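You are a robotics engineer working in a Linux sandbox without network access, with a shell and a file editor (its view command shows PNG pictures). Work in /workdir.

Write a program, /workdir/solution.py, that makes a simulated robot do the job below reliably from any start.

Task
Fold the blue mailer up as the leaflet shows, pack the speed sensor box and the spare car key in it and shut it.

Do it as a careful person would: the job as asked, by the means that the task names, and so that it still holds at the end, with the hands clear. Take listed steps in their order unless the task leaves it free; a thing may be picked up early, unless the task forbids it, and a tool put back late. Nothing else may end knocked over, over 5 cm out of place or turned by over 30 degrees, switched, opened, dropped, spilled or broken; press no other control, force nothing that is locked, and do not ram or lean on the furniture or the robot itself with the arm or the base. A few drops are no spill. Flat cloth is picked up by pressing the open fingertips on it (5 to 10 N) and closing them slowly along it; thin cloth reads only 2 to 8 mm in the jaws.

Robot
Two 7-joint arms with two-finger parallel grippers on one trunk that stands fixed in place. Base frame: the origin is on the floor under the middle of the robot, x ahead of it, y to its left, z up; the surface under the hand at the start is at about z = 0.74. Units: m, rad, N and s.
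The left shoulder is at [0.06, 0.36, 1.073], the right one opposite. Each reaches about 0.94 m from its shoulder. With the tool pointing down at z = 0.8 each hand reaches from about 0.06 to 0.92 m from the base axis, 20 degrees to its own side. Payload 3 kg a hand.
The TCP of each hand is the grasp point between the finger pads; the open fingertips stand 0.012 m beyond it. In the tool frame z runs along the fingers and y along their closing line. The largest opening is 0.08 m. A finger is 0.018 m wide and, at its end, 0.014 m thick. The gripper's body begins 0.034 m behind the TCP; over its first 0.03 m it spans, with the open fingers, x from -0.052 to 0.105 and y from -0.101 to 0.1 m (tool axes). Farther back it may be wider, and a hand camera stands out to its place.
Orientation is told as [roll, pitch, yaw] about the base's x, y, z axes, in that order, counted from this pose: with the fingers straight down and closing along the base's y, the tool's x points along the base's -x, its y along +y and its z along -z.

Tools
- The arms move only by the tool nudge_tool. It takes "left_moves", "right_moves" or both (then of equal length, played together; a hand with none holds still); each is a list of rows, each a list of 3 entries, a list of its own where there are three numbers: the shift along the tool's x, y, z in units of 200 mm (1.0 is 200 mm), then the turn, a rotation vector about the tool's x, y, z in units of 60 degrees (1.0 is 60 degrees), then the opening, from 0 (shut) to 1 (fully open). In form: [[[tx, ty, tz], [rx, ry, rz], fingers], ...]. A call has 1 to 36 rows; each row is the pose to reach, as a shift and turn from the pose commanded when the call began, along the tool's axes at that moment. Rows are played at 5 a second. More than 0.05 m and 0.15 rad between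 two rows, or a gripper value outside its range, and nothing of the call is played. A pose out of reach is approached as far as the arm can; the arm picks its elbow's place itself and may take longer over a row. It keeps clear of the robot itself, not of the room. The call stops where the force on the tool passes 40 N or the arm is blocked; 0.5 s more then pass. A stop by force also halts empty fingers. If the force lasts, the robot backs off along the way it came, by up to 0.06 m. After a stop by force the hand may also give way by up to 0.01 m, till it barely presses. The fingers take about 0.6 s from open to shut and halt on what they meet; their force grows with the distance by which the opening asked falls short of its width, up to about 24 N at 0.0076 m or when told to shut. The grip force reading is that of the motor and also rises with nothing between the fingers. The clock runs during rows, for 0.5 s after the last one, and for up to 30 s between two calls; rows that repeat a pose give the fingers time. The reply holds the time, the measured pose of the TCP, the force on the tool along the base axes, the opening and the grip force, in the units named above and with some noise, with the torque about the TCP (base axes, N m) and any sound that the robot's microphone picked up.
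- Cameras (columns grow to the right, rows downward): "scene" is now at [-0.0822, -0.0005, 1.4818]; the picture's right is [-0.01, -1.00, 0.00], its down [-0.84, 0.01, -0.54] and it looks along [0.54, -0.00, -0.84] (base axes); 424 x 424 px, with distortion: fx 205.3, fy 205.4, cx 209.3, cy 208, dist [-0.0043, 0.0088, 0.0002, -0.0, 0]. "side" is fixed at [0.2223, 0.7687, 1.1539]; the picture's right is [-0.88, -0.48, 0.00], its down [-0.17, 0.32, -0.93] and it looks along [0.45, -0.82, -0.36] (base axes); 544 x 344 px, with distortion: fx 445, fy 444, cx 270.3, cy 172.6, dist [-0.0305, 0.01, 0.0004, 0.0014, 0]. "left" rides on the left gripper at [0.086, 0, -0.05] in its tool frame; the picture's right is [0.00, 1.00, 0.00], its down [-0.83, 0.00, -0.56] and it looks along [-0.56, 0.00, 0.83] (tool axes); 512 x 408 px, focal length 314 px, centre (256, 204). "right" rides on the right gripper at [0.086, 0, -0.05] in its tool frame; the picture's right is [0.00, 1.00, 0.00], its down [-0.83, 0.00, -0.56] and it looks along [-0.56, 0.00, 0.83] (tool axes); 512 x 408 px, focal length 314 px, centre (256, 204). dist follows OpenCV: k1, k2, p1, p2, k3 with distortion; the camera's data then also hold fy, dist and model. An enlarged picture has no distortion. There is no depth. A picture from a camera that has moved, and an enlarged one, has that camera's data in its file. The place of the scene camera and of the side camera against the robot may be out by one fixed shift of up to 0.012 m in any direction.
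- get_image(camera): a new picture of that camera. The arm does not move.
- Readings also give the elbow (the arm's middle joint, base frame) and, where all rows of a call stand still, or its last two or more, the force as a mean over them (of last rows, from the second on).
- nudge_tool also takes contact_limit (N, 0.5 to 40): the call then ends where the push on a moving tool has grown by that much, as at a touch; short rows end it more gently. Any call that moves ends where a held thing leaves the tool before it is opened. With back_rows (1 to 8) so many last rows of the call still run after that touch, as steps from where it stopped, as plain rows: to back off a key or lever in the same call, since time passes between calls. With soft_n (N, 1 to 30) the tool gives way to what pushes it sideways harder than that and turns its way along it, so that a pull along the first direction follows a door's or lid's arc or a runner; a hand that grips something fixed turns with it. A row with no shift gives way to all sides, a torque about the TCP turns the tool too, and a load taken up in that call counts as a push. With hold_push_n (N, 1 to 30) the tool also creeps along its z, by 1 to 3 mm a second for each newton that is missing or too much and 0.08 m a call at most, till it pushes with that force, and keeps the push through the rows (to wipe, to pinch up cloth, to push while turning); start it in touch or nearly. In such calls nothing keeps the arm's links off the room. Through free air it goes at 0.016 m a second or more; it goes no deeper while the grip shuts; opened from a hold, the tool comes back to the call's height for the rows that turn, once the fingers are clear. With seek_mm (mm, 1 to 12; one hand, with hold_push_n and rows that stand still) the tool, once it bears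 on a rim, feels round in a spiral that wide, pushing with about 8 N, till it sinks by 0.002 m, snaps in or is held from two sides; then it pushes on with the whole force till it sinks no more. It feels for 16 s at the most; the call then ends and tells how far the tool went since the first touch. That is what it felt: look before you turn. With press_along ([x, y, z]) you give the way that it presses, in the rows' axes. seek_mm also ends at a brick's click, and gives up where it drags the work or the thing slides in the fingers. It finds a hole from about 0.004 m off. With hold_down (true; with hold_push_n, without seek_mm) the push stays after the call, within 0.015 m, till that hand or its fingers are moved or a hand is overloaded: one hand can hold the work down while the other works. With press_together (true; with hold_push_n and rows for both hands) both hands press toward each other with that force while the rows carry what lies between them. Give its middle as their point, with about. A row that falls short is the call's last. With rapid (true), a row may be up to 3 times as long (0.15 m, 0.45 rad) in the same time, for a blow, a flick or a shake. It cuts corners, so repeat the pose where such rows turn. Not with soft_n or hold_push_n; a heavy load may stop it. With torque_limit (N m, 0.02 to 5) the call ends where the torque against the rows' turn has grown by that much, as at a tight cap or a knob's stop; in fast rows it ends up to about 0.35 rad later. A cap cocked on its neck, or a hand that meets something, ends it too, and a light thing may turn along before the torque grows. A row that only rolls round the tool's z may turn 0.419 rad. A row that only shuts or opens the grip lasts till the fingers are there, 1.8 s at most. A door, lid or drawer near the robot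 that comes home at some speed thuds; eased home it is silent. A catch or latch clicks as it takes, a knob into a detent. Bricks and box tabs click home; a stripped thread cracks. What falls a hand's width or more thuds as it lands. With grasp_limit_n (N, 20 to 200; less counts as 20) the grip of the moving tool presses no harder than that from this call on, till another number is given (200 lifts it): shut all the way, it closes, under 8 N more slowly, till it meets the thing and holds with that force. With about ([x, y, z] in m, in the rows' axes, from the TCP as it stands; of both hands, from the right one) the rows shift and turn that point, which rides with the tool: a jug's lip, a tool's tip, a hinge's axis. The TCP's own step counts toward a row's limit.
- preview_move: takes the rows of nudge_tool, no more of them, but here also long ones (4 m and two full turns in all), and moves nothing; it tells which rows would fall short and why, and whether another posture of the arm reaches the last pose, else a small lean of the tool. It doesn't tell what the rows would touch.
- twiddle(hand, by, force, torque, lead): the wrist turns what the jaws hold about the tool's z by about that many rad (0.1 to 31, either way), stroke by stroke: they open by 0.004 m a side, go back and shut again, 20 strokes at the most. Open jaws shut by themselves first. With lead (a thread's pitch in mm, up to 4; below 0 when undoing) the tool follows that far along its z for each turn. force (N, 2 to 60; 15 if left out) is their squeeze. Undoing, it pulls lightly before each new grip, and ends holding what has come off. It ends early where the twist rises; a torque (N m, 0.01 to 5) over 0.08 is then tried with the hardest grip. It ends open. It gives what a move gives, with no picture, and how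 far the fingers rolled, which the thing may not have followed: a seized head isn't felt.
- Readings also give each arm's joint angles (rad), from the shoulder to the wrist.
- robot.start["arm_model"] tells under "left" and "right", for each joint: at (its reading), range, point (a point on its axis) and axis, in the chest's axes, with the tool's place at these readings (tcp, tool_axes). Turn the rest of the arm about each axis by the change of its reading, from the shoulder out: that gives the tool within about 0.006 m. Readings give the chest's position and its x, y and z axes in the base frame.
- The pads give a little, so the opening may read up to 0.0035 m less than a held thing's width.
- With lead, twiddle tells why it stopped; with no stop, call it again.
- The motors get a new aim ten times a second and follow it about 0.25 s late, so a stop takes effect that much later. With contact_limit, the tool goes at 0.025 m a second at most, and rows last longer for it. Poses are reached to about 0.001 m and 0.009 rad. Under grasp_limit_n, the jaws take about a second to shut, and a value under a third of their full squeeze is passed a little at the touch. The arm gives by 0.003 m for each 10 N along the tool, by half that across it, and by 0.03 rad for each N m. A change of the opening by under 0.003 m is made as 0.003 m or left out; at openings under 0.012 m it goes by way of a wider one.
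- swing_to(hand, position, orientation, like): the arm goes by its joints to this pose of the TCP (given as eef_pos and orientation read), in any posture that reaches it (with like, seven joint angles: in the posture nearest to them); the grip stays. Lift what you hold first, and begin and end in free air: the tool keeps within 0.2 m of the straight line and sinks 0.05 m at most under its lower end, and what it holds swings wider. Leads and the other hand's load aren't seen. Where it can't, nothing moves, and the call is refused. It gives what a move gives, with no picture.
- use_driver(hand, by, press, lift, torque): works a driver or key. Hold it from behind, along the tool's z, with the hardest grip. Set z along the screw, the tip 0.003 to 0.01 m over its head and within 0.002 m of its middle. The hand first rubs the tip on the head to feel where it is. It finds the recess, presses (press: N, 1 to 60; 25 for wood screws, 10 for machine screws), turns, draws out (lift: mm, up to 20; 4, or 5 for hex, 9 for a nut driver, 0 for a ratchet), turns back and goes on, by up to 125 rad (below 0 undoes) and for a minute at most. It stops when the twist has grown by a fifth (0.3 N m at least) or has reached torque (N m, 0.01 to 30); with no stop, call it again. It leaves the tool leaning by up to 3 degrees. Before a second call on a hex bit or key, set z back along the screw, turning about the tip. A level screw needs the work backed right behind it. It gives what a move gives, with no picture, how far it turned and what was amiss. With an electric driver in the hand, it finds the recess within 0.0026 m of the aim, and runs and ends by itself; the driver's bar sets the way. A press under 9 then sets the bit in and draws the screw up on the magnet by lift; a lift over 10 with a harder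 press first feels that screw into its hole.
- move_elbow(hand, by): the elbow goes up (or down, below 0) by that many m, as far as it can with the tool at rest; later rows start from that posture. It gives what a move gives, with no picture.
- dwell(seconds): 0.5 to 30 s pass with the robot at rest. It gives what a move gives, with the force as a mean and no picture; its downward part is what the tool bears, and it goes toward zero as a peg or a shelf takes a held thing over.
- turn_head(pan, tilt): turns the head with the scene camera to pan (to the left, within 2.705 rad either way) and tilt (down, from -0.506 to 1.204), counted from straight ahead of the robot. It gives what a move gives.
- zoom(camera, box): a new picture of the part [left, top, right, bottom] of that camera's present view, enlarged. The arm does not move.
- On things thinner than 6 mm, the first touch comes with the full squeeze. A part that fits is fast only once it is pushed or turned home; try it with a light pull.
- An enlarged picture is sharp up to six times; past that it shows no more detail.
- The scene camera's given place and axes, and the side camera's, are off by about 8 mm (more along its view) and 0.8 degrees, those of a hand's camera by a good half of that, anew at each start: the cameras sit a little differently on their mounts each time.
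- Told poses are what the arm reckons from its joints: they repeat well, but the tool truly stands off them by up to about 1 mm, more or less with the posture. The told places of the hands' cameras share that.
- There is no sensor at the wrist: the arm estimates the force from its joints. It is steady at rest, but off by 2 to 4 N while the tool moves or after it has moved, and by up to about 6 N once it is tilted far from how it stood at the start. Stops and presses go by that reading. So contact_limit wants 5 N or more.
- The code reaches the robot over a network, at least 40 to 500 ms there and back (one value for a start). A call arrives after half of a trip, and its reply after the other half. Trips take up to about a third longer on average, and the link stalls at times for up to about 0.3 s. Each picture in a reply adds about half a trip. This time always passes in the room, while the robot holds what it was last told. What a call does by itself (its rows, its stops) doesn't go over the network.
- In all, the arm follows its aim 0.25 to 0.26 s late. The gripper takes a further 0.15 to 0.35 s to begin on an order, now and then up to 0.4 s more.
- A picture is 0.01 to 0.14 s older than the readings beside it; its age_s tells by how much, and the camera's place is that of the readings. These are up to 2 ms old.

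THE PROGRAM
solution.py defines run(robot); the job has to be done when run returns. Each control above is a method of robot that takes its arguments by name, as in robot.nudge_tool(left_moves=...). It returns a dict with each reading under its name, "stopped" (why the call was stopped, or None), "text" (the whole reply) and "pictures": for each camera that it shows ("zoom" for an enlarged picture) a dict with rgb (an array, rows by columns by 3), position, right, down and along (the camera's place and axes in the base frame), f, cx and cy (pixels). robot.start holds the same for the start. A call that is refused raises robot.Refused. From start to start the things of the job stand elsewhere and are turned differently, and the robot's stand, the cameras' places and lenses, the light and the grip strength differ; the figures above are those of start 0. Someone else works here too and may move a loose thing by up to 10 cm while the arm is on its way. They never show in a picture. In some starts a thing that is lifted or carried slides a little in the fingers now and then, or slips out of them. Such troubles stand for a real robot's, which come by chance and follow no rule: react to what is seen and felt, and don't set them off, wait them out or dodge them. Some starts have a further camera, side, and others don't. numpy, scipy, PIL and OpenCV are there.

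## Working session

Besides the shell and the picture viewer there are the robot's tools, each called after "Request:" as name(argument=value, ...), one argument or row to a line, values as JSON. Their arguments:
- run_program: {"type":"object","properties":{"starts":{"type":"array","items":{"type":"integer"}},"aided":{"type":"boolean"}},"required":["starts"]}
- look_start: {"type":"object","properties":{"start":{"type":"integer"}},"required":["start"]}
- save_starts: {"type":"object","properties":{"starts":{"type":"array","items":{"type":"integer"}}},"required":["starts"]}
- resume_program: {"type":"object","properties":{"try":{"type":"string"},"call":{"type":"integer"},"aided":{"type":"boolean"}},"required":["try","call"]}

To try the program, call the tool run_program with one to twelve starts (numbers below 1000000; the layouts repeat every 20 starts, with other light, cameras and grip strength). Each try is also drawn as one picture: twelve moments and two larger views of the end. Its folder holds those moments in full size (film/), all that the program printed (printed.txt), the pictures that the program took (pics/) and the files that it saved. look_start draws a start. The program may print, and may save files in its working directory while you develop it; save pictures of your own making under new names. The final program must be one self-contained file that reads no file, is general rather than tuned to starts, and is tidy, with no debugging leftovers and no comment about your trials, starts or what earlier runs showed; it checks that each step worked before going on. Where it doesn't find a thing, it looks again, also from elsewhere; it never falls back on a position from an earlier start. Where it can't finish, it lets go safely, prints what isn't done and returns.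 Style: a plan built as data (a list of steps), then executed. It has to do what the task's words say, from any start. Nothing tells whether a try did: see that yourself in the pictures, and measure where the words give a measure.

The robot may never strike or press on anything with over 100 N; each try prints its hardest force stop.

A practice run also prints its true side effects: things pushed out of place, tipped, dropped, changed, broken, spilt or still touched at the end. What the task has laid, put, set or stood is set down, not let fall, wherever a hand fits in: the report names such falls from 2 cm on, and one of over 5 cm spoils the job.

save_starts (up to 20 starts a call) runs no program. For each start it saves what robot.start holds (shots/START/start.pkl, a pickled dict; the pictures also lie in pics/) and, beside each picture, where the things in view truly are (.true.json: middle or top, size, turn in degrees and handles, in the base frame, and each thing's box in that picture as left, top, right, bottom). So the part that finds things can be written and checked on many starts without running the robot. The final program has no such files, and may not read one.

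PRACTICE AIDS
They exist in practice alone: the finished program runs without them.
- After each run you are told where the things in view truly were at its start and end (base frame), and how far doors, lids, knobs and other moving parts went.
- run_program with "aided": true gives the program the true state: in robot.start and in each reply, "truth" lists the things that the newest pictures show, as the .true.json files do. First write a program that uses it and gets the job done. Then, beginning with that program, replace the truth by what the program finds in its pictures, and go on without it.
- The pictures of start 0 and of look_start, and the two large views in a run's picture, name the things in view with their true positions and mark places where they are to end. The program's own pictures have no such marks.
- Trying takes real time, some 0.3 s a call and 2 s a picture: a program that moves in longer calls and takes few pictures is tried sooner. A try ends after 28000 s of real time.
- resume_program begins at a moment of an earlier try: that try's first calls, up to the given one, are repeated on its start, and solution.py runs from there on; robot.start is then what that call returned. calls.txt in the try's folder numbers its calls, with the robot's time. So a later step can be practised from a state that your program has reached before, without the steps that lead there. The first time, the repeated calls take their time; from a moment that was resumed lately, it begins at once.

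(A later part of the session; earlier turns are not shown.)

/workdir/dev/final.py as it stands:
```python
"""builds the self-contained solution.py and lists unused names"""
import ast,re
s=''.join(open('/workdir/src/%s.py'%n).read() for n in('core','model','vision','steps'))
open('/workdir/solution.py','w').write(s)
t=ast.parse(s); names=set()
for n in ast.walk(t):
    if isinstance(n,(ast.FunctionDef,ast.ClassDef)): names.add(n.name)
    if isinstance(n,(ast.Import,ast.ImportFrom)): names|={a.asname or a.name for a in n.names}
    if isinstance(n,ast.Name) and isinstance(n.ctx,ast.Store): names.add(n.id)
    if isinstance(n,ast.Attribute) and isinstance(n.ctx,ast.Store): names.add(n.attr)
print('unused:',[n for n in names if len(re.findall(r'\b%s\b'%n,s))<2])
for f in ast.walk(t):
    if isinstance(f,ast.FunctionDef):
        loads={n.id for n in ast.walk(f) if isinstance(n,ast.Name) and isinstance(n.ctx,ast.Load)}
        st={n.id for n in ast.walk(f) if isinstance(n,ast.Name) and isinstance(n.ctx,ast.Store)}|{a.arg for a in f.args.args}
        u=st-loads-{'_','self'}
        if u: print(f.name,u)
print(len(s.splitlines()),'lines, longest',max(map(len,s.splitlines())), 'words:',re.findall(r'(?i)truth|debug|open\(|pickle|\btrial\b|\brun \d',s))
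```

View /workdir/runs/094_start207/in_17.png

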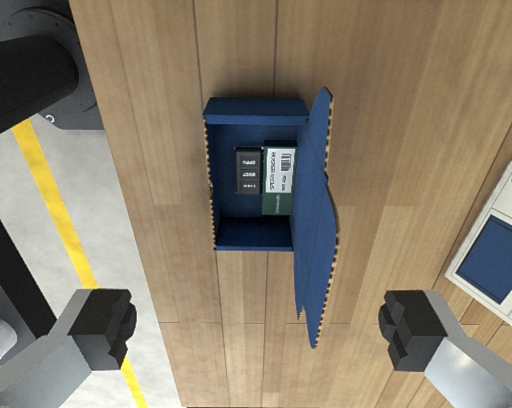

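```bash
cd /workdir && wc -l src/*.py && python3 dev/final.py && wc -l solution.py
```

```text
  245 src/core.py
   97 src/model.py
  780 src/steps.py
  267 src/vision.py
 1389 total
unused: ['run']
by_its_end {'side'}
by_its_ends {'side'}
1389 lines, longest 140 words: []
1389 solution.py
```

```bash
cd /workdir && cat src/steps.py
```

```text
# ---------------------------------------------------------------- the work
# What is carried: by which hand, the height of its grip and the hand's picture of it when it was gripped.
Load = namedtuple("Load", "side item height picture")
ASTRAY = 20                               # how far the mailer may stand off its station


class Job:
    """The steps of the job and what is known of the mailer.

    Poses are written for the left hand working on the left side while the right one
    helps; side -1 mirrors them."""

    def __init__(self, robot):
        self.robot = robot
        self.rig = Rig(robot)
        self.errors = {name: np.zeros(6) for name in ("scene", *HAND.values())}
        self.scene = None                 # a whole view of the scene camera
        self.backdrop = None              # a view of the table and its blue parts that aren't the mailer
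        self.edge = None                  # x of the table's front edge
        self.site = None                  # x, y and heading of the mailer
        self.folds = {}                   # angles of the creases that have been worked
        self.locked = set()               # creases that can't move any more
        self.anchor = None                # the site as the helping hand holds it
        self.held = None                  # the wall that it holds, and the working side
        self.load = None

    # -- looking

    def scene_view(self, x, y, z, radius):
        """An enlarged view of the scene camera round a point."""
        point, size = vec(x, y, z), len(self.scene.blue)
        half = np.clip(radius * self.scene.picture["f"] / np.linalg.norm(point - self.scene.eye), size / 12 + 1, size / 2)
        corner = np.clip(self.scene.project(point) - half, 0, size - 2 * half)
        box = [int(value) for value in (*corner, *(corner.astype(int) + int(2 * half)))]
        picture = self.robot.zoom(camera="scene", box=box)["pictures"]["zoom"]
        view = View(picture, self.errors["scene"], self.rig.limbs())
        if self.backdrop:
            view.leave_out(*self.backdrop)
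        return view

    def hand_picture(self, side):
        return self.robot.get_image(camera=HAND[side])["pictures"][HAND[side]]

    def hand_view(self, side, fingers=False):
        """The view of a hand's camera, with or without the part that shows its fingers."""
        picture = self.hand_picture(side)
        return View(picture, self.errors[HAND[side]], rows=None if fingers else int(picture["cy"] + 0.24 * picture["f"]))

    def view_from(self, side, x, y, yaw):
        """Takes a hand's camera to where it has that point of the table in the middle of its view."""
        self.rig.move(side, pose(*spot(vec(x, y, yaw), (-110, 0)), 300, yaw=yaw, gap=80))
        return self.hand_view(side)

    def locate(self, folds, headings):
        """Searches the whole table for the mailer."""
        view = self.scene_view(600, 0, 0, 480)
        site = fit_mailer(view, search_mailer(view, folds, headings), folds, {})[0]
        return site, view

    def mailer_view(self):
        flat = self.folds.get("back", 0) < 60
        return self.scene_view(*spot(self.site, (50 if flat else 20, 0)), 40 if flat else 70, 255 if flat else 235)

    def look(self, doubtful=()):
        """Measures the site and the folds; those named may have any angle."""
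        loose = {name: () for name in self.folds if name not in self.locked}
        loose.update({name: span(-20, 120, 5) for name in doubtful})
        for again in (False, True):
            if again:
                self.site = self.locate(self.folds, self.site[2] + (span(-48, 48, 6) if self.folds else ALL_ROUND))[0]
            view = self.mailer_view()
            site, folds = fit_mailer(view, self.site, self.folds, loose)
            if mismatch(view, draw_mailer(view, site, folds)) < 0.02:
                self.site, self.folds = vec(*site[:2], wrap(site[2])), folds
                return
        raise Trouble("the mailer does not look as it should")

    def confirm(self):
        """A last look, with the hands near, whether the mailer still stands where it was seen."""
        view = self.mailer_view()
        if mismatch(view, draw_mailer(view, self.site, self.folds)) > 0.02:
            raise Trouble("the mailer has moved")

    def amiss(self, folds):
        """Looks, and names the folds that are out of their ranges."""
        self.look(folds)
        return [f"the {name} stands at {self.folds[name]:.0f} degrees"
                for name, (least, most) in folds.items() if not least <= self.folds[name] <= most]

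    def check(self, folds):
        if folds and (faults := self.amiss(folds)):
            raise Trouble(", ".join(faults))

    def done_after_all(self, folds):
        """After trouble, looks at the mailer anew and tells whether there are folds to make and all are made."""
        return self.edge is not None and not self.amiss(folds) and bool(folds)

    def look_inside(self, side):
        """A view into the box from above."""
        self.work(side, pose(-30, 260, 260, yaw=-45, gap=80))
        view = self.view_from(side, *self.site[:2], -side * 90)
        self.work(side, pose(-30, 260, 260, yaw=-45, gap=80))
        self.rest(side)
        return view

    def packed(self, site):
        """Whether what has been found at site lies in the box."""
        return site is not None and (abs(within(self.site, site)) < (50, 80)).all()

    def taken(self, view, u, size):
        """How much of a block that lies across the box at u is taken up by things, as the view shows it."""
        drawing = draw_block(view, vec(*spot(self.site, (u, 0)), self.site[2] + 90), size)
        return (drawing * view.foreign).sum() / drawing.sum()

    def find(self, item):
        """The site of an item; it is searched with the scene camera, then in the box and on the table with those of the hands."""
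        def views(first):
            for side in (first, -first):
                yield self.scene_view(self.edge + 200, side * 250, 0, 330)
            if self.locked:
                yield self.look_inside(first)
            for side in (first, -first):
                view = self.view_from(side, self.edge + 200, side * 300, 0)
                self.rest(side)
                yield view

        for view in views(1 if item is SENSOR else -1):
            if (site := find_item(view, item, self.edge)) is not None:
                return site
        raise Trouble(f"the {item.name} is not to be seen")

    def find_blank(self):
        """Turns the head till the scene camera shows the flat blank; gives that view of the table."""
        for pan, tilt in ((0.0, 0.85), (0.4, 0.75), (-0.4, 0.75)):
            self.robot.turn_head(pan=pan, tilt=tilt)
            self.scene = View(self.robot.get_image(camera="scene")["pictures"]["scene"])
            self.site, table = self.locate({}, ALL_ROUND)
            if mismatch(table, draw_mailer(table, self.site, {})) < 0.1:
                return table
        raise Trouble("the blank is not to be seen")

    def survey(self):
        """Finds the blank and the table's edge, and learns from the blank how the cameras sit."""
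        def aside(side):
            return [pose(330, side * 540, 280, gap=80)]

        self.errors = {name: np.zeros(6) for name in self.errors}
        self.rig.move_both({side: aside(side) for side in HAND})
        for side in HAND:
            self.rig.set_elbow(side, 0)
        table = self.find_blank()
        middle = spot(self.site, CENTROID)
        views = {name: [] for name in self.errors}
        views["scene"].append(self.scene_view(*middle, 0, 280))
        for side, name in HAND.items():
            views[name] += [self.view_from(side, *middle, side * yaw) for yaw in (10, -100)]
            self.rig.move(side, pose(520, side * 380, 280, gap=80))
            self.rig.set_elbow(side, 0)
            self.rig.move(side, *aside(side))
        views["scene"].append(self.scene_view(*middle, 0, 280))
        sites = {name: search_mailer(own[0], {}, self.site[2] + span(-3, 3, 1)) for name, own in views.items()}
        self.site, self.errors = calibrate(views, sites)
        for view in (self.scene, table):
            view.correct(self.errors["scene"])
        self.edge = find_edge(table)
        self.backdrop = table, other_blue(table, self.site)

    def feel_table(self):
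        """Each hand touches the blank to learn at which height it meets the table."""
        middle = spot(self.site, CENTROID)
        self.rest(*HAND)
        for side in HAND:
            touch = pose(*middle + 60 * inward(side, middle), CARD)
            self.rig.move(side, shifted(touch, z=90), shifted(touch, z=30), 60, shifted(touch, z=6), 4, shifted(touch, z=-3.5))
            self.rig.level(side, CARD)
            self.lift_off(side, 100)
            self.rest(side)

    # -- moving about the mailer

    def work(self, side, *legs, carrying=False):
        self.rig.move(side, *legs_at(self.site, side, legs), carrying=carrying)

    def help(self, side, *legs, carrying=False):
        self.rig.move(-side, *legs_at(self.anchor if self.held else self.site, side, legs), carrying=carrying)

    def both(self, side, work, help):
        self.rig.move_both({side: legs_at(self.site, side, work),
                            -side: legs_at(self.anchor if self.held else self.site, side, help)})

    def rest(self, *sides):
        """Takes free hands to their places beside the mailer, out of the scene camera's way."""
        places = {side: pose(self.edge + 100, side * 360, 210, gap=40) for side in sides}
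        with suppress(OutOfReach):
            self.rig.move_both({side: [place] for side, place in places.items()})
        for side, place in places.items():
            self.rig.swing(side, place)

    def lean_on(self, p, force):
        """The right hand comes down on the card at pose p and holds it to the table.

        It aims a little askew, since the arm gives outward and the way it leans, which would shove the card."""
        p = placed(self.site, p)
        askew = force * (0.04 * inward(-1, p) - 0.002 * p[3:5])
        self.rig.move(-1, shifted(p, z=25), 60, shifted(p, z=5), 4, p, shifted(p, *askew, -force / STIFFNESS))

    def lift_off(self, hand, height):
        p = self.rig.aim[hand]
        self.rig.move(hand, 40, shifted(p, z=12), 220, shifted(p, z=height))

    def station(self, y=0):
        """The site at which both arms work well on the raised mailer."""
        return vec(np.clip(600, self.edge + 80, self.edge + 180), y, 0)

    def hold_front(self, side, y=0):
        """The helping hand takes the front wall, draws the mailer to its station and stands the wall upright."""
        if self.held != ("front", side):
            self.let_go()
            grip = on_front_wall(self.folds["front"], 40)
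            self.help(side, pose(-40, -240, 190, yaw=45, gap=40), shifted(grip, z=60))
            self.confirm()
            self.help(side, 80, grip, shifted(grip, gap=0))
            self.grasped("front", side, 0.3, 6)
            self.stand_front(side)
        goal = self.station(y)
        if apart(self.site, goal) > ASTRAY:
            lifted = shifted(on_front_wall(88 if self.locked else 83, 0), z=2)
            self.help(side, 60, lifted)
            self.site = self.anchor = goal
            self.help(side, 80, lifted, carrying=True)
            self.stand_front(side)
            self.look()
            if apart(self.site, goal) > ASTRAY:
                raise Trouble("the mailer did not come along")

    def recentre(self, side):
        """Leaves the mailer at its station, with the hands off it."""
        self.let_go()
        if apart(self.site, self.station()) > ASTRAY:
            self.hold_front(side)
            self.let_go()

    def upright(self):
        """The angle for the front wall; till it is locked, it leans out enough for the side walls to pass its ears."""
        return 90 if self.locked else 88

    def stand_front(self, side):
        self.folds["front"] = self.upright()
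        upright = on_front_wall(self.upright(), 0)
        self.help(side, 40, shifted(upright, z=1), 7.5, shifted(upright, z=-3))

    def hold_side(self, side):
        """The helping hand takes the side wall on its own side; its body backs the lid."""
        if self.held == ("side", side):
            return
        self.recentre(side)
        self.help(side, shifted(SIDE_GRIP, y=-70, back=110), shifted(SIDE_GRIP, back=60))
        self.confirm()
        self.help(side, 80, SIDE_GRIP, shifted(SIDE_GRIP, gap=0), 7.5, shifted(SIDE_GRIP, z=-2, gap=0))
        self.grasped("side", side, 2, 14)

    def grasped(self, wall, side, least, most):
        self.held, self.anchor = (wall, side), self.site.copy()
        if not least < self.rig.gap(-side) < most:
            raise Trouble(f"the {wall} wall is not between the fingers")

    def let_go(self):
        """The helping hand, if it holds a wall, leaves it."""
        if not self.held:
            return
        wall, side = self.held
        if wall == "front":
            free = on_front_wall(90 if self.locked else 85, 40)
            self.help(side, 20, shifted(free, gap=0), free, 220, shifted(free, z=70), pose(-60, -220, 190, yaw=45, gap=40))
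        else:
            self.help(side, shifted(SIDE_GRIP, gap=0), SIDE_GRIP, 120, shifted(SIDE_GRIP, back=60), 220, pose(-60, -240, 190))
        self.held = None
        self.rest(-side)
        self.look()

    def withdraw(self):
        """After trouble, both hands let go and leave the work; an item that is still held is put on the table."""
        if self.edge is None:
            return
        holder = self.held and -self.held[1]
        self.held = None
        for side in sorted(HAND, key=lambda side: side == holder):
            if self.load and self.load.side == side and self.rig.gap(side) > 15:
                self.put_back()
                continue
            *_, yaw, asked = self.rig.aim[side]
            p = self.rig.measured(side, yaw)
            gap = p[6] + 12 * (asked < 35)
            clear = shifted(p, back=60, gap=gap)
            self.rig.move(side, 40, shifted(p, gap=asked), shifted(p, gap=gap))
            above = pose(np.clip(clear[0], 400, 770), clear[1] + side * 80, 250, yaw=yaw / 2, gap=gap)
            for speed, q in ((60, clear), (150, above)):
                with suppress(OutOfReach):
                    self.rig.move(side, speed, q)
            self.rest(side)
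        self.load = None

    # -- making room

    def pick(self, item, site, grip_at, width):
        """Takes an item just off the table, with the grip that grip_at gives for its site and the hand."""
        side = 1 if site[1] > self.site[1] else -1
        self.rest(side)
        for _ in range(5):
            self.rig.move(side, shifted(grip_at(site, side), z=130))
            seen = find_item(self.hand_view(side), item, self.edge)
            if seen is None:
                self.rest(side)
< truncated lines 315-495 >
..., 114.7), (angle - 60) / 60)
            return behind({"front": 88, "left front ear": angle}, "left front ear", -u, v, lean=(0, lean), yaw=yaw)

        def back(angle):
            *lean, yaw, u = blend((15, 39, 65, 87.5), (18, 75, 104, 89.5), (angle - 20) / 90)
            wall = np.interp(angle, (-35, -5, 90, 150), (max(self.folds["back"], 66), 91, 88, 75))
            return behind({"back": wall, "left back ear": angle}, "left back ear", u,
                          np.interp(angle, (90, 140), (118.7, 106.7)), lean=lean, yaw=yaw, gap=80, finger=-1)

        self.hold_front(side)
        self.work(side, shifted(front(-20), y=40, z=70), shifted(front(-20), z=45), front(-20), 60, *map(front, span(-20, 160, 10)))
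        self.rig.wait(5)
        self.work(side, 100, *map(front, span(160, 60, 15)), 220, shifted(front(60), y=40, z=40),
                  shifted(back(-35), y=50, z=20), 120, back(-35), 60, *map(back, span(-35, 160, 10)))
        self.rig.wait(5)
        self.work(side, 100, *map(back, span(160, 60, 15)), 220, shifted(back(60), y=60, z=40))
        self.rest(side)

    def stand_back(self, side):
        """Pushes the back wall upright again, so that its ears stay under the side walls' tops."""
        def over(angle):
            return behind({"back": angle}, "back", HALF_DEPTH + 200, 40)

        self.hold_front(side)
        start = min(self.folds["back"] - 8, 70)
        self.work(side, pose(130, 200, 270), shifted(over(start), z=65), over(start), 80, *map(over, span(start, 92, 8)),
                  40, over(84), 220, shifted(over(84), x=10, z=50), pose(60, 200, 260))
        self.rest(side)

    def fold_side(self, side):
        """A wall that already stands by itself may have clicked home before; it is only pinched once more."""
        outer, top, inner = (f"{HAND[side]} {part}" for part in ("outer", "top", "inner"))
        stood = self.folds.get(outer, 0) > 80
        self.hold_front(side)
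        self.rig.set_elbow(side, 0.7)
        if self.folds.get(outer, 0) < 25:
            self.folds.update({top: 0, inner: 0})
            self.raise_side(side)
            self.check({outer: (25, 70)})
        if stood:
            self.work(side, pose(-20, 220, 170, gap=30), pose(-4, 85, 90, gap=30), 60, pose(-4, 85, 23, gap=30))
        else:
            self.roll_side(side)
        folded = dict.fromkeys(("front", outer, top, inner, HAND[side] + " front ear", HAND[side] + " back ear"), 90)
        self.folds.update(folded, back=89)
        clicked = self.lock_side(side)
        self.rest(side)
        self.check({outer: (82, 98)})
        if not clicked and not stood:
            raise Trouble("the tab did not click into its slot")
        self.folds.update(folded, back=89)
        self.locked.update(folded, ["back"] if self.locked else [])

    def raise_side(self, side):
        """The helper tips the mailer a little, so that a finger gets under the side wall and lifts it."""
        def under(angle):
            return behind({"left outer": angle}, "left inner", -20, 200, lean=(0, 50), gap=80, finger=1)

        low = pose(-20, 200, 25, lean=(0, 50), gap=80, point=(0, 40, 0))
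        level = on_front_wall(self.upright(), 0)
        self.work(side, pose(20, 260, 130, lean=(0, 40), gap=80))
        self.both(side, [shifted(low, y=45, z=50), shifted(low, y=40)], [40, level, swung(level, X, 8, (0, -130, 0))])
        self.work(side, 100, low)
        self.help(side, 40, shifted(level, z=1), 7.5, shifted(level, z=-3))
        self.work(side, 100, *map(under, span(16, 90, 8)), 150, *map(under, span(90, 40, 12)), shifted(under(40), y=100))

    def roll_side(self, side):
        """Rolls the side wall up, over the ears and down inside."""
        def chain(t):
            return {"left outer": min(t, 91), "left top": np.clip(t - 91, 0, 90), "left inner": np.clip(t - 181, 0, 89)}

        def roll(t):
            lean = np.interp(t, (181, 250), (22, 0))
            hand = dict(lean=(0, lean), finger=-1)
            shut = behind(chain(max(t, 181)), "left inner", -4, 196, **hand)
            return behind(chain(t), "left inner", -4, 196, gap=(92 - shut[1]) / cos(lean), **hand)

        self.work(side, shifted(roll(35), y=45), 100, roll(35), 60, *map(roll, span(35, 95, 10)))
        self.help(side, 20, shifted(on_front_wall(90, 0), z=-3))
        self.folds["front"] = 90
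        self.work(side, 60, *map(roll, span(95, 250, 10)))

    def lock_side(self, side):
        """Pinches the double wall lightly and presses its top down till the tab clicks into the floor."""
        def pinch(gap, z=23):
            return pose(-4, 90.5 - gap / 2, z, gap=gap)

        self.work(side, 30, pinch(20))
        clicks = self.rig.clicks
        for gap in (10, 10.4, 9.6, 10, 10.8, 9.2, 10):
            self.work(side, 30, pinch(16), pinch(16), *[pinch(gap)] * 4, 6, pinch(gap, 14), 15, pinch(gap))
            if self.rig.clicks > clicks:
                break
        self.work(side, 30, pose(-4, 85, 23, gap=30), 120, pose(-4, 85, 90, gap=30), 220, pose(-20, 220, 170, gap=30))
        return self.rig.clicks > clicks

    # -- packing

    def fetch(self, item, grip_at, width):
        """Picks an item up for packing and gives the hand; gives None if it lies in the box already."""
        self.recentre(1)
        site = self.find(item)
        if self.packed(site):
            return None
        if abs(site[1] - self.site[1]) < 240:
            side = 1 if site[1] > self.site[1] else -1
            self.hold_front(side, site[1] - side * 240)
            self.let_go()
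            self.put_aside(item)
            self.recentre(side)
            site = self.find(item)
        return self.pick(item, site, grip_at, width)

    def pack_sensor(self):
        """The hand can't reach the floor, so the sensor box goes in slanted, one corner first."""
        def by_its_end(site, side):
            yaw = wrap(site[2], 180)
            return pose(*spot(vec(*site[:2], yaw), (-38, 0)), 8, yaw=yaw, gap=65)

        if side := self.fetch(SENSOR, by_its_end, 40):
            level = pose(0, 38, -2, yaw=-90)
            slant = turn(Z, -26.5) @ turn(X, 31) @ turn(Y, -37)
            down = pose_of(vec(-2, -8, 46.5) + slant @ level[:3], slant @ axes(level), -120, 0)
            self.carry(pose(-40, 300, 18, yaw=-90))
            self.confirm()
            self.carry(pose(-55, 210, 90, yaw=-90))
            self.work(side, 150, pose(-67, 165, 92, yaw=-90), pose(-67, 70, 92, yaw=-90), shifted(down, x=-25, z=72),
                      80, shifted(down, x=-3, z=55), shifted(down, z=20), 20, shifted(down, z=5), 7.5, down, carrying=True)
            self.load = None
            self.work(side, shifted(down, gap=48), shifted(down, gap=48), 25, shifted(down, back=20, gap=48),
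                      150, shifted(down, back=90, gap=48), 220, pose(-20, 230, 190, yaw=-60, gap=48))
        view = self.look_inside(1)
        self.look()
        if not self.packed(find_item(view, SENSOR, self.edge)):
            raise Trouble(f"the {SENSOR.name} is not in the mailer")

    def settle(self, side, free_to):
        """Tilts the box, so that what lies in it slides back and leaves the floor free from the front wall to that u."""
        level = on_front_wall(90, 0)
        self.hold_front(side)
        tilts = [swung(level, Y, angle, (53, 0, 0)) for angle in span(3, 46, 8)]
        self.help(side, 60, *tilts, *tilts[-1:] * 4, *tilts[::-1], 10, level, carrying=True)
        self.let_go()
        if self.taken(self.look_inside(side), free_to, (100, 6, CARD)) > 0.2:
            raise Trouble("the packed things have not slid to the back")

    def pack_key(self):
        def by_its_ends(site, side):
            return pose(*site[:2], 4, yaw=wrap(site[2] + 90, 180), gap=80)

        down = pose(-23, 0, 19.5)
        if side := self.fetch(KEY, by_its_ends, 68):
            self.carry(pose(-30, 270, 14))
            self.confirm()
            self.carry(pose(-30, 200, 84), pose(-28, 140, 84))
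            self.work(side, 150, pose(-25, 0, 84), 80, shifted(down, z=15), 15, down, carrying=True)
            self.load = None
            self.work(side, shifted(down, gap=80), shifted(down, gap=80), 100, shifted(down, x=-5, z=80, gap=80),
                      220, pose(-30, 230, 150, gap=80))
        view = self.look_inside(-1)
        if self.taken(view, down[0], KEY.size) < 0.6 and not self.packed(find_item(view, KEY, self.edge)):
            raise Trouble(f"the {KEY.name} is not in the mailer")

    # -- shutting

    def fold_wing(self, side, hold):
        def stroke(angle):
            *lean, u = blend((23, 51, 172), (-43, 25, 176), (angle - 30) / 130)
            return behind({"back": 90, "left wing": angle}, "left wing", u, 117, lean=lean)

        hold(self, side)
        self.rig.set_elbow(side, 0)
        self.work(side, pose(40, 240, 150, lean=(15, 40)), shifted(stroke(-20), x=8, y=60), shifted(stroke(-20), x=8),
                  60, *map(stroke, span(-10, 168, 10)))
        self.rig.wait(5)
        self.work(side, 100, *map(stroke, span(168, 70, 12)), 220, shifted(stroke(70), y=70))
        self.rest(side)

    def fold_flap(self, side):
        def stroke(angle):
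            return behind({"back": 90, "lid": 5, "flap": angle}, "flap", 254, 30, lean=(20, 20))

        self.hold_side(side)
        self.work(side, shifted(stroke(-25), x=10, y=150, z=10), shifted(stroke(-25), x=10), 60, *map(stroke, span(-15, 105, 10)))
        self.rig.wait(5)
        self.work(side, 100, *map(stroke, span(105, 40, 12)), 220, shifted(stroke(40), z=30), shifted(stroke(40), y=120, z=30))
        self.rest(side)

    def shut(self, side):
        """One finger folds the flap under while the other swings the lid down; the helper backs the box."""
        def astride(lid, flap):
            folds = {"back": 90, "lid": lid, "flap": flap}
            hand = dict(lean=(np.interp(lid, (0, 50), (24, -7)), 0), yaw=-90)
            reach = np.interp(lid, (50, 75), (246, 225))
            near, far = behind(folds, "flap", reach, -15, finger=-1, **hand), behind(folds, "lid", 200, -15, finger=1, **hand)
            normal = panel_frames(folds)["lid"][0][:, 2]
            gap = (far - near)[:3] @ normal / (axes(near)[:, 1] @ normal) + np.interp(flap, (50, 100), (24, 0))
            return behind(folds, "flap", reach, -15, finger=-1, gap=gap, **hand)

        self.let_go()
        if self.folds["lid"] < 20:
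            self.recentre(side)
        lid, flap = self.folds["lid"] + 5, self.folds["flap"] - 15
        stop = touching(vec(52, -70, 42), X, lean=(22, -36), yaw=90)
        over = pose(-38, -15, 68.5, yaw=-90, gap=64)
        tuck = [] if lid > 75 else [
            astride(lid, flap), 30, *(astride(lid, angle) for angle in span(flap, 115, 9)),
            40, *(astride(angle, 115) for angle in span(lid, 62, 5)), 30, astride(68, 112), astride(74, 107),
            pose(-27, -15, 68.5, lean=(-2, 0), yaw=-90, gap=42)]
        self.both(side, [pose(20, 160, 260, yaw=-90, gap=40), shifted((tuck or [over])[0], z=45)],
                  [pose(40, -220, 120, lean=(10, -30), yaw=90), shifted(stop, x=20, y=-70, z=10)])
        self.confirm()
        self.help(side, shifted(stop, x=15), 40, stop)
        self.work(side, 80, *tuck, over, 7.5, shifted(over, z=-14))
        self.rig.wait(6)
        self.work(side, 40, shifted(over, z=15), 220, shifted(over, z=90), pose(0, 220, 200, yaw=-45, gap=70))
        self.help(side, 60, shifted(stop, x=15), 220, shifted(stop, x=20, y=-70, z=10), pose(0, -240, 200, yaw=45))
        self.rest(*HAND)
        self.check_lid(side)

    def check_lid(self, side):
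        """Only a view from the side shows whether the lid is all the way down."""
        self.look(("lid", "flap"))
        if self.folds["lid"] > 70:
            self.work(side, pose(0, 155, 205, lean=(0, 28), yaw=-90, gap=80))
            view = self.hand_view(side)
            self.rest(side)
            self.folds = fit_mailer(view, self.site, {**self.folds, "lid": 90, "flap": 90}, {"lid": span(70, 90, 2)})[1]
        if self.folds["lid"] < 86:
            raise Trouble(f"the lid stands at {self.folds['lid']:.0f} degrees")


# A step: what it does, how, with which arguments, and the range in which it has to leave each fold.
Step = namedtuple("Step", "aim action arguments folds", defaults=((), {}))
PLAN = [
    Step("find the blank", Job.survey),
    Step("feel how high the table is", Job.feel_table),
    Step("lay the speed sensor box aside", Job.put_aside, (SENSOR,)),
    Step("lay the spare car key aside", Job.put_aside, (KEY,)),
    Step("slide the blank to the table's edge", Job.place_blank),
    Step("raise the back wall", Job.raise_back, (), {"back": (30, 100)}),
    Step("fold up the front wall", Job.fold_front, (), {"front": (65, 100)}),
    Step("fold up the back wall", Job.fold_back, (), {"back": (78, 105), "left back ear": (-30, 15), "right back ear": (-30, 15)}),
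    Step("draw the mailer onto the table", Job.hold_front, (1,)),
    Step("fold in the left ears", Job.fold_ears, (1,), {"back": (55, 100), "left front ear": (78, 115), "left back ear": (78, 115)}),
    Step("fold in the right ears", Job.fold_ears, (-1,), {"back": (55, 100), "right front ear": (78, 115), "right back ear": (78, 115)}),
    Step("stand the back wall upright", Job.stand_back, (-1,), {"back": (85, 96)}),
    Step("fold over and lock the right wall", Job.fold_side, (-1,)),
    Step("fold over and lock the left wall", Job.fold_side, (1,)),
    Step("pack the speed sensor box", Job.pack_sensor),
    Step("settle it to make room for the key", Job.settle, (1, -1)),
    Step("pack the spare car key", Job.pack_key),
    Step("settle it to make room for the flap", Job.settle, (1, -39)),
    Step("fold in the lid's left wing", Job.fold_wing, (1, Job.hold_front), {"lid": (-10, 15), "left wing": (85, 115)}),
    Step("fold in the lid's right wing", Job.fold_wing, (-1, Job.hold_side), {"right wing": (85, 115)}),
    Step("fold the tuck flap", Job.fold_flap, (-1,), {"flap": (40, 80)}),
    Step("shut the lid and tuck the flap in", Job.shut, (-1,)),
]
ATTEMPTS = 4


def carry_out(job, step):
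    """Tries a step till it has worked, a few times at most; tells whether it has."""
    troubles = Trouble, job.robot.Refused
    for attempt in range(ATTEMPTS):
        try:
            if not (attempt and job.done_after_all(step.folds)):
                step.action(job, *step.arguments)
                job.check(step.folds)
            return True
        except troubles as trouble:
            print(f"Trouble at '{step.aim}': {trouble}")
        for _ in range(3):
            with suppress(*troubles):
                job.withdraw()
                break
    return False


def run(robot):
    job = Job(robot)
    for index, step in enumerate(PLAN):
        if not carry_out(job, step):
            print("Not done:", "; ".join(rest.aim for rest in PLAN[index:]))
            return
    print("The mailer is folded, packed and shut.")
```

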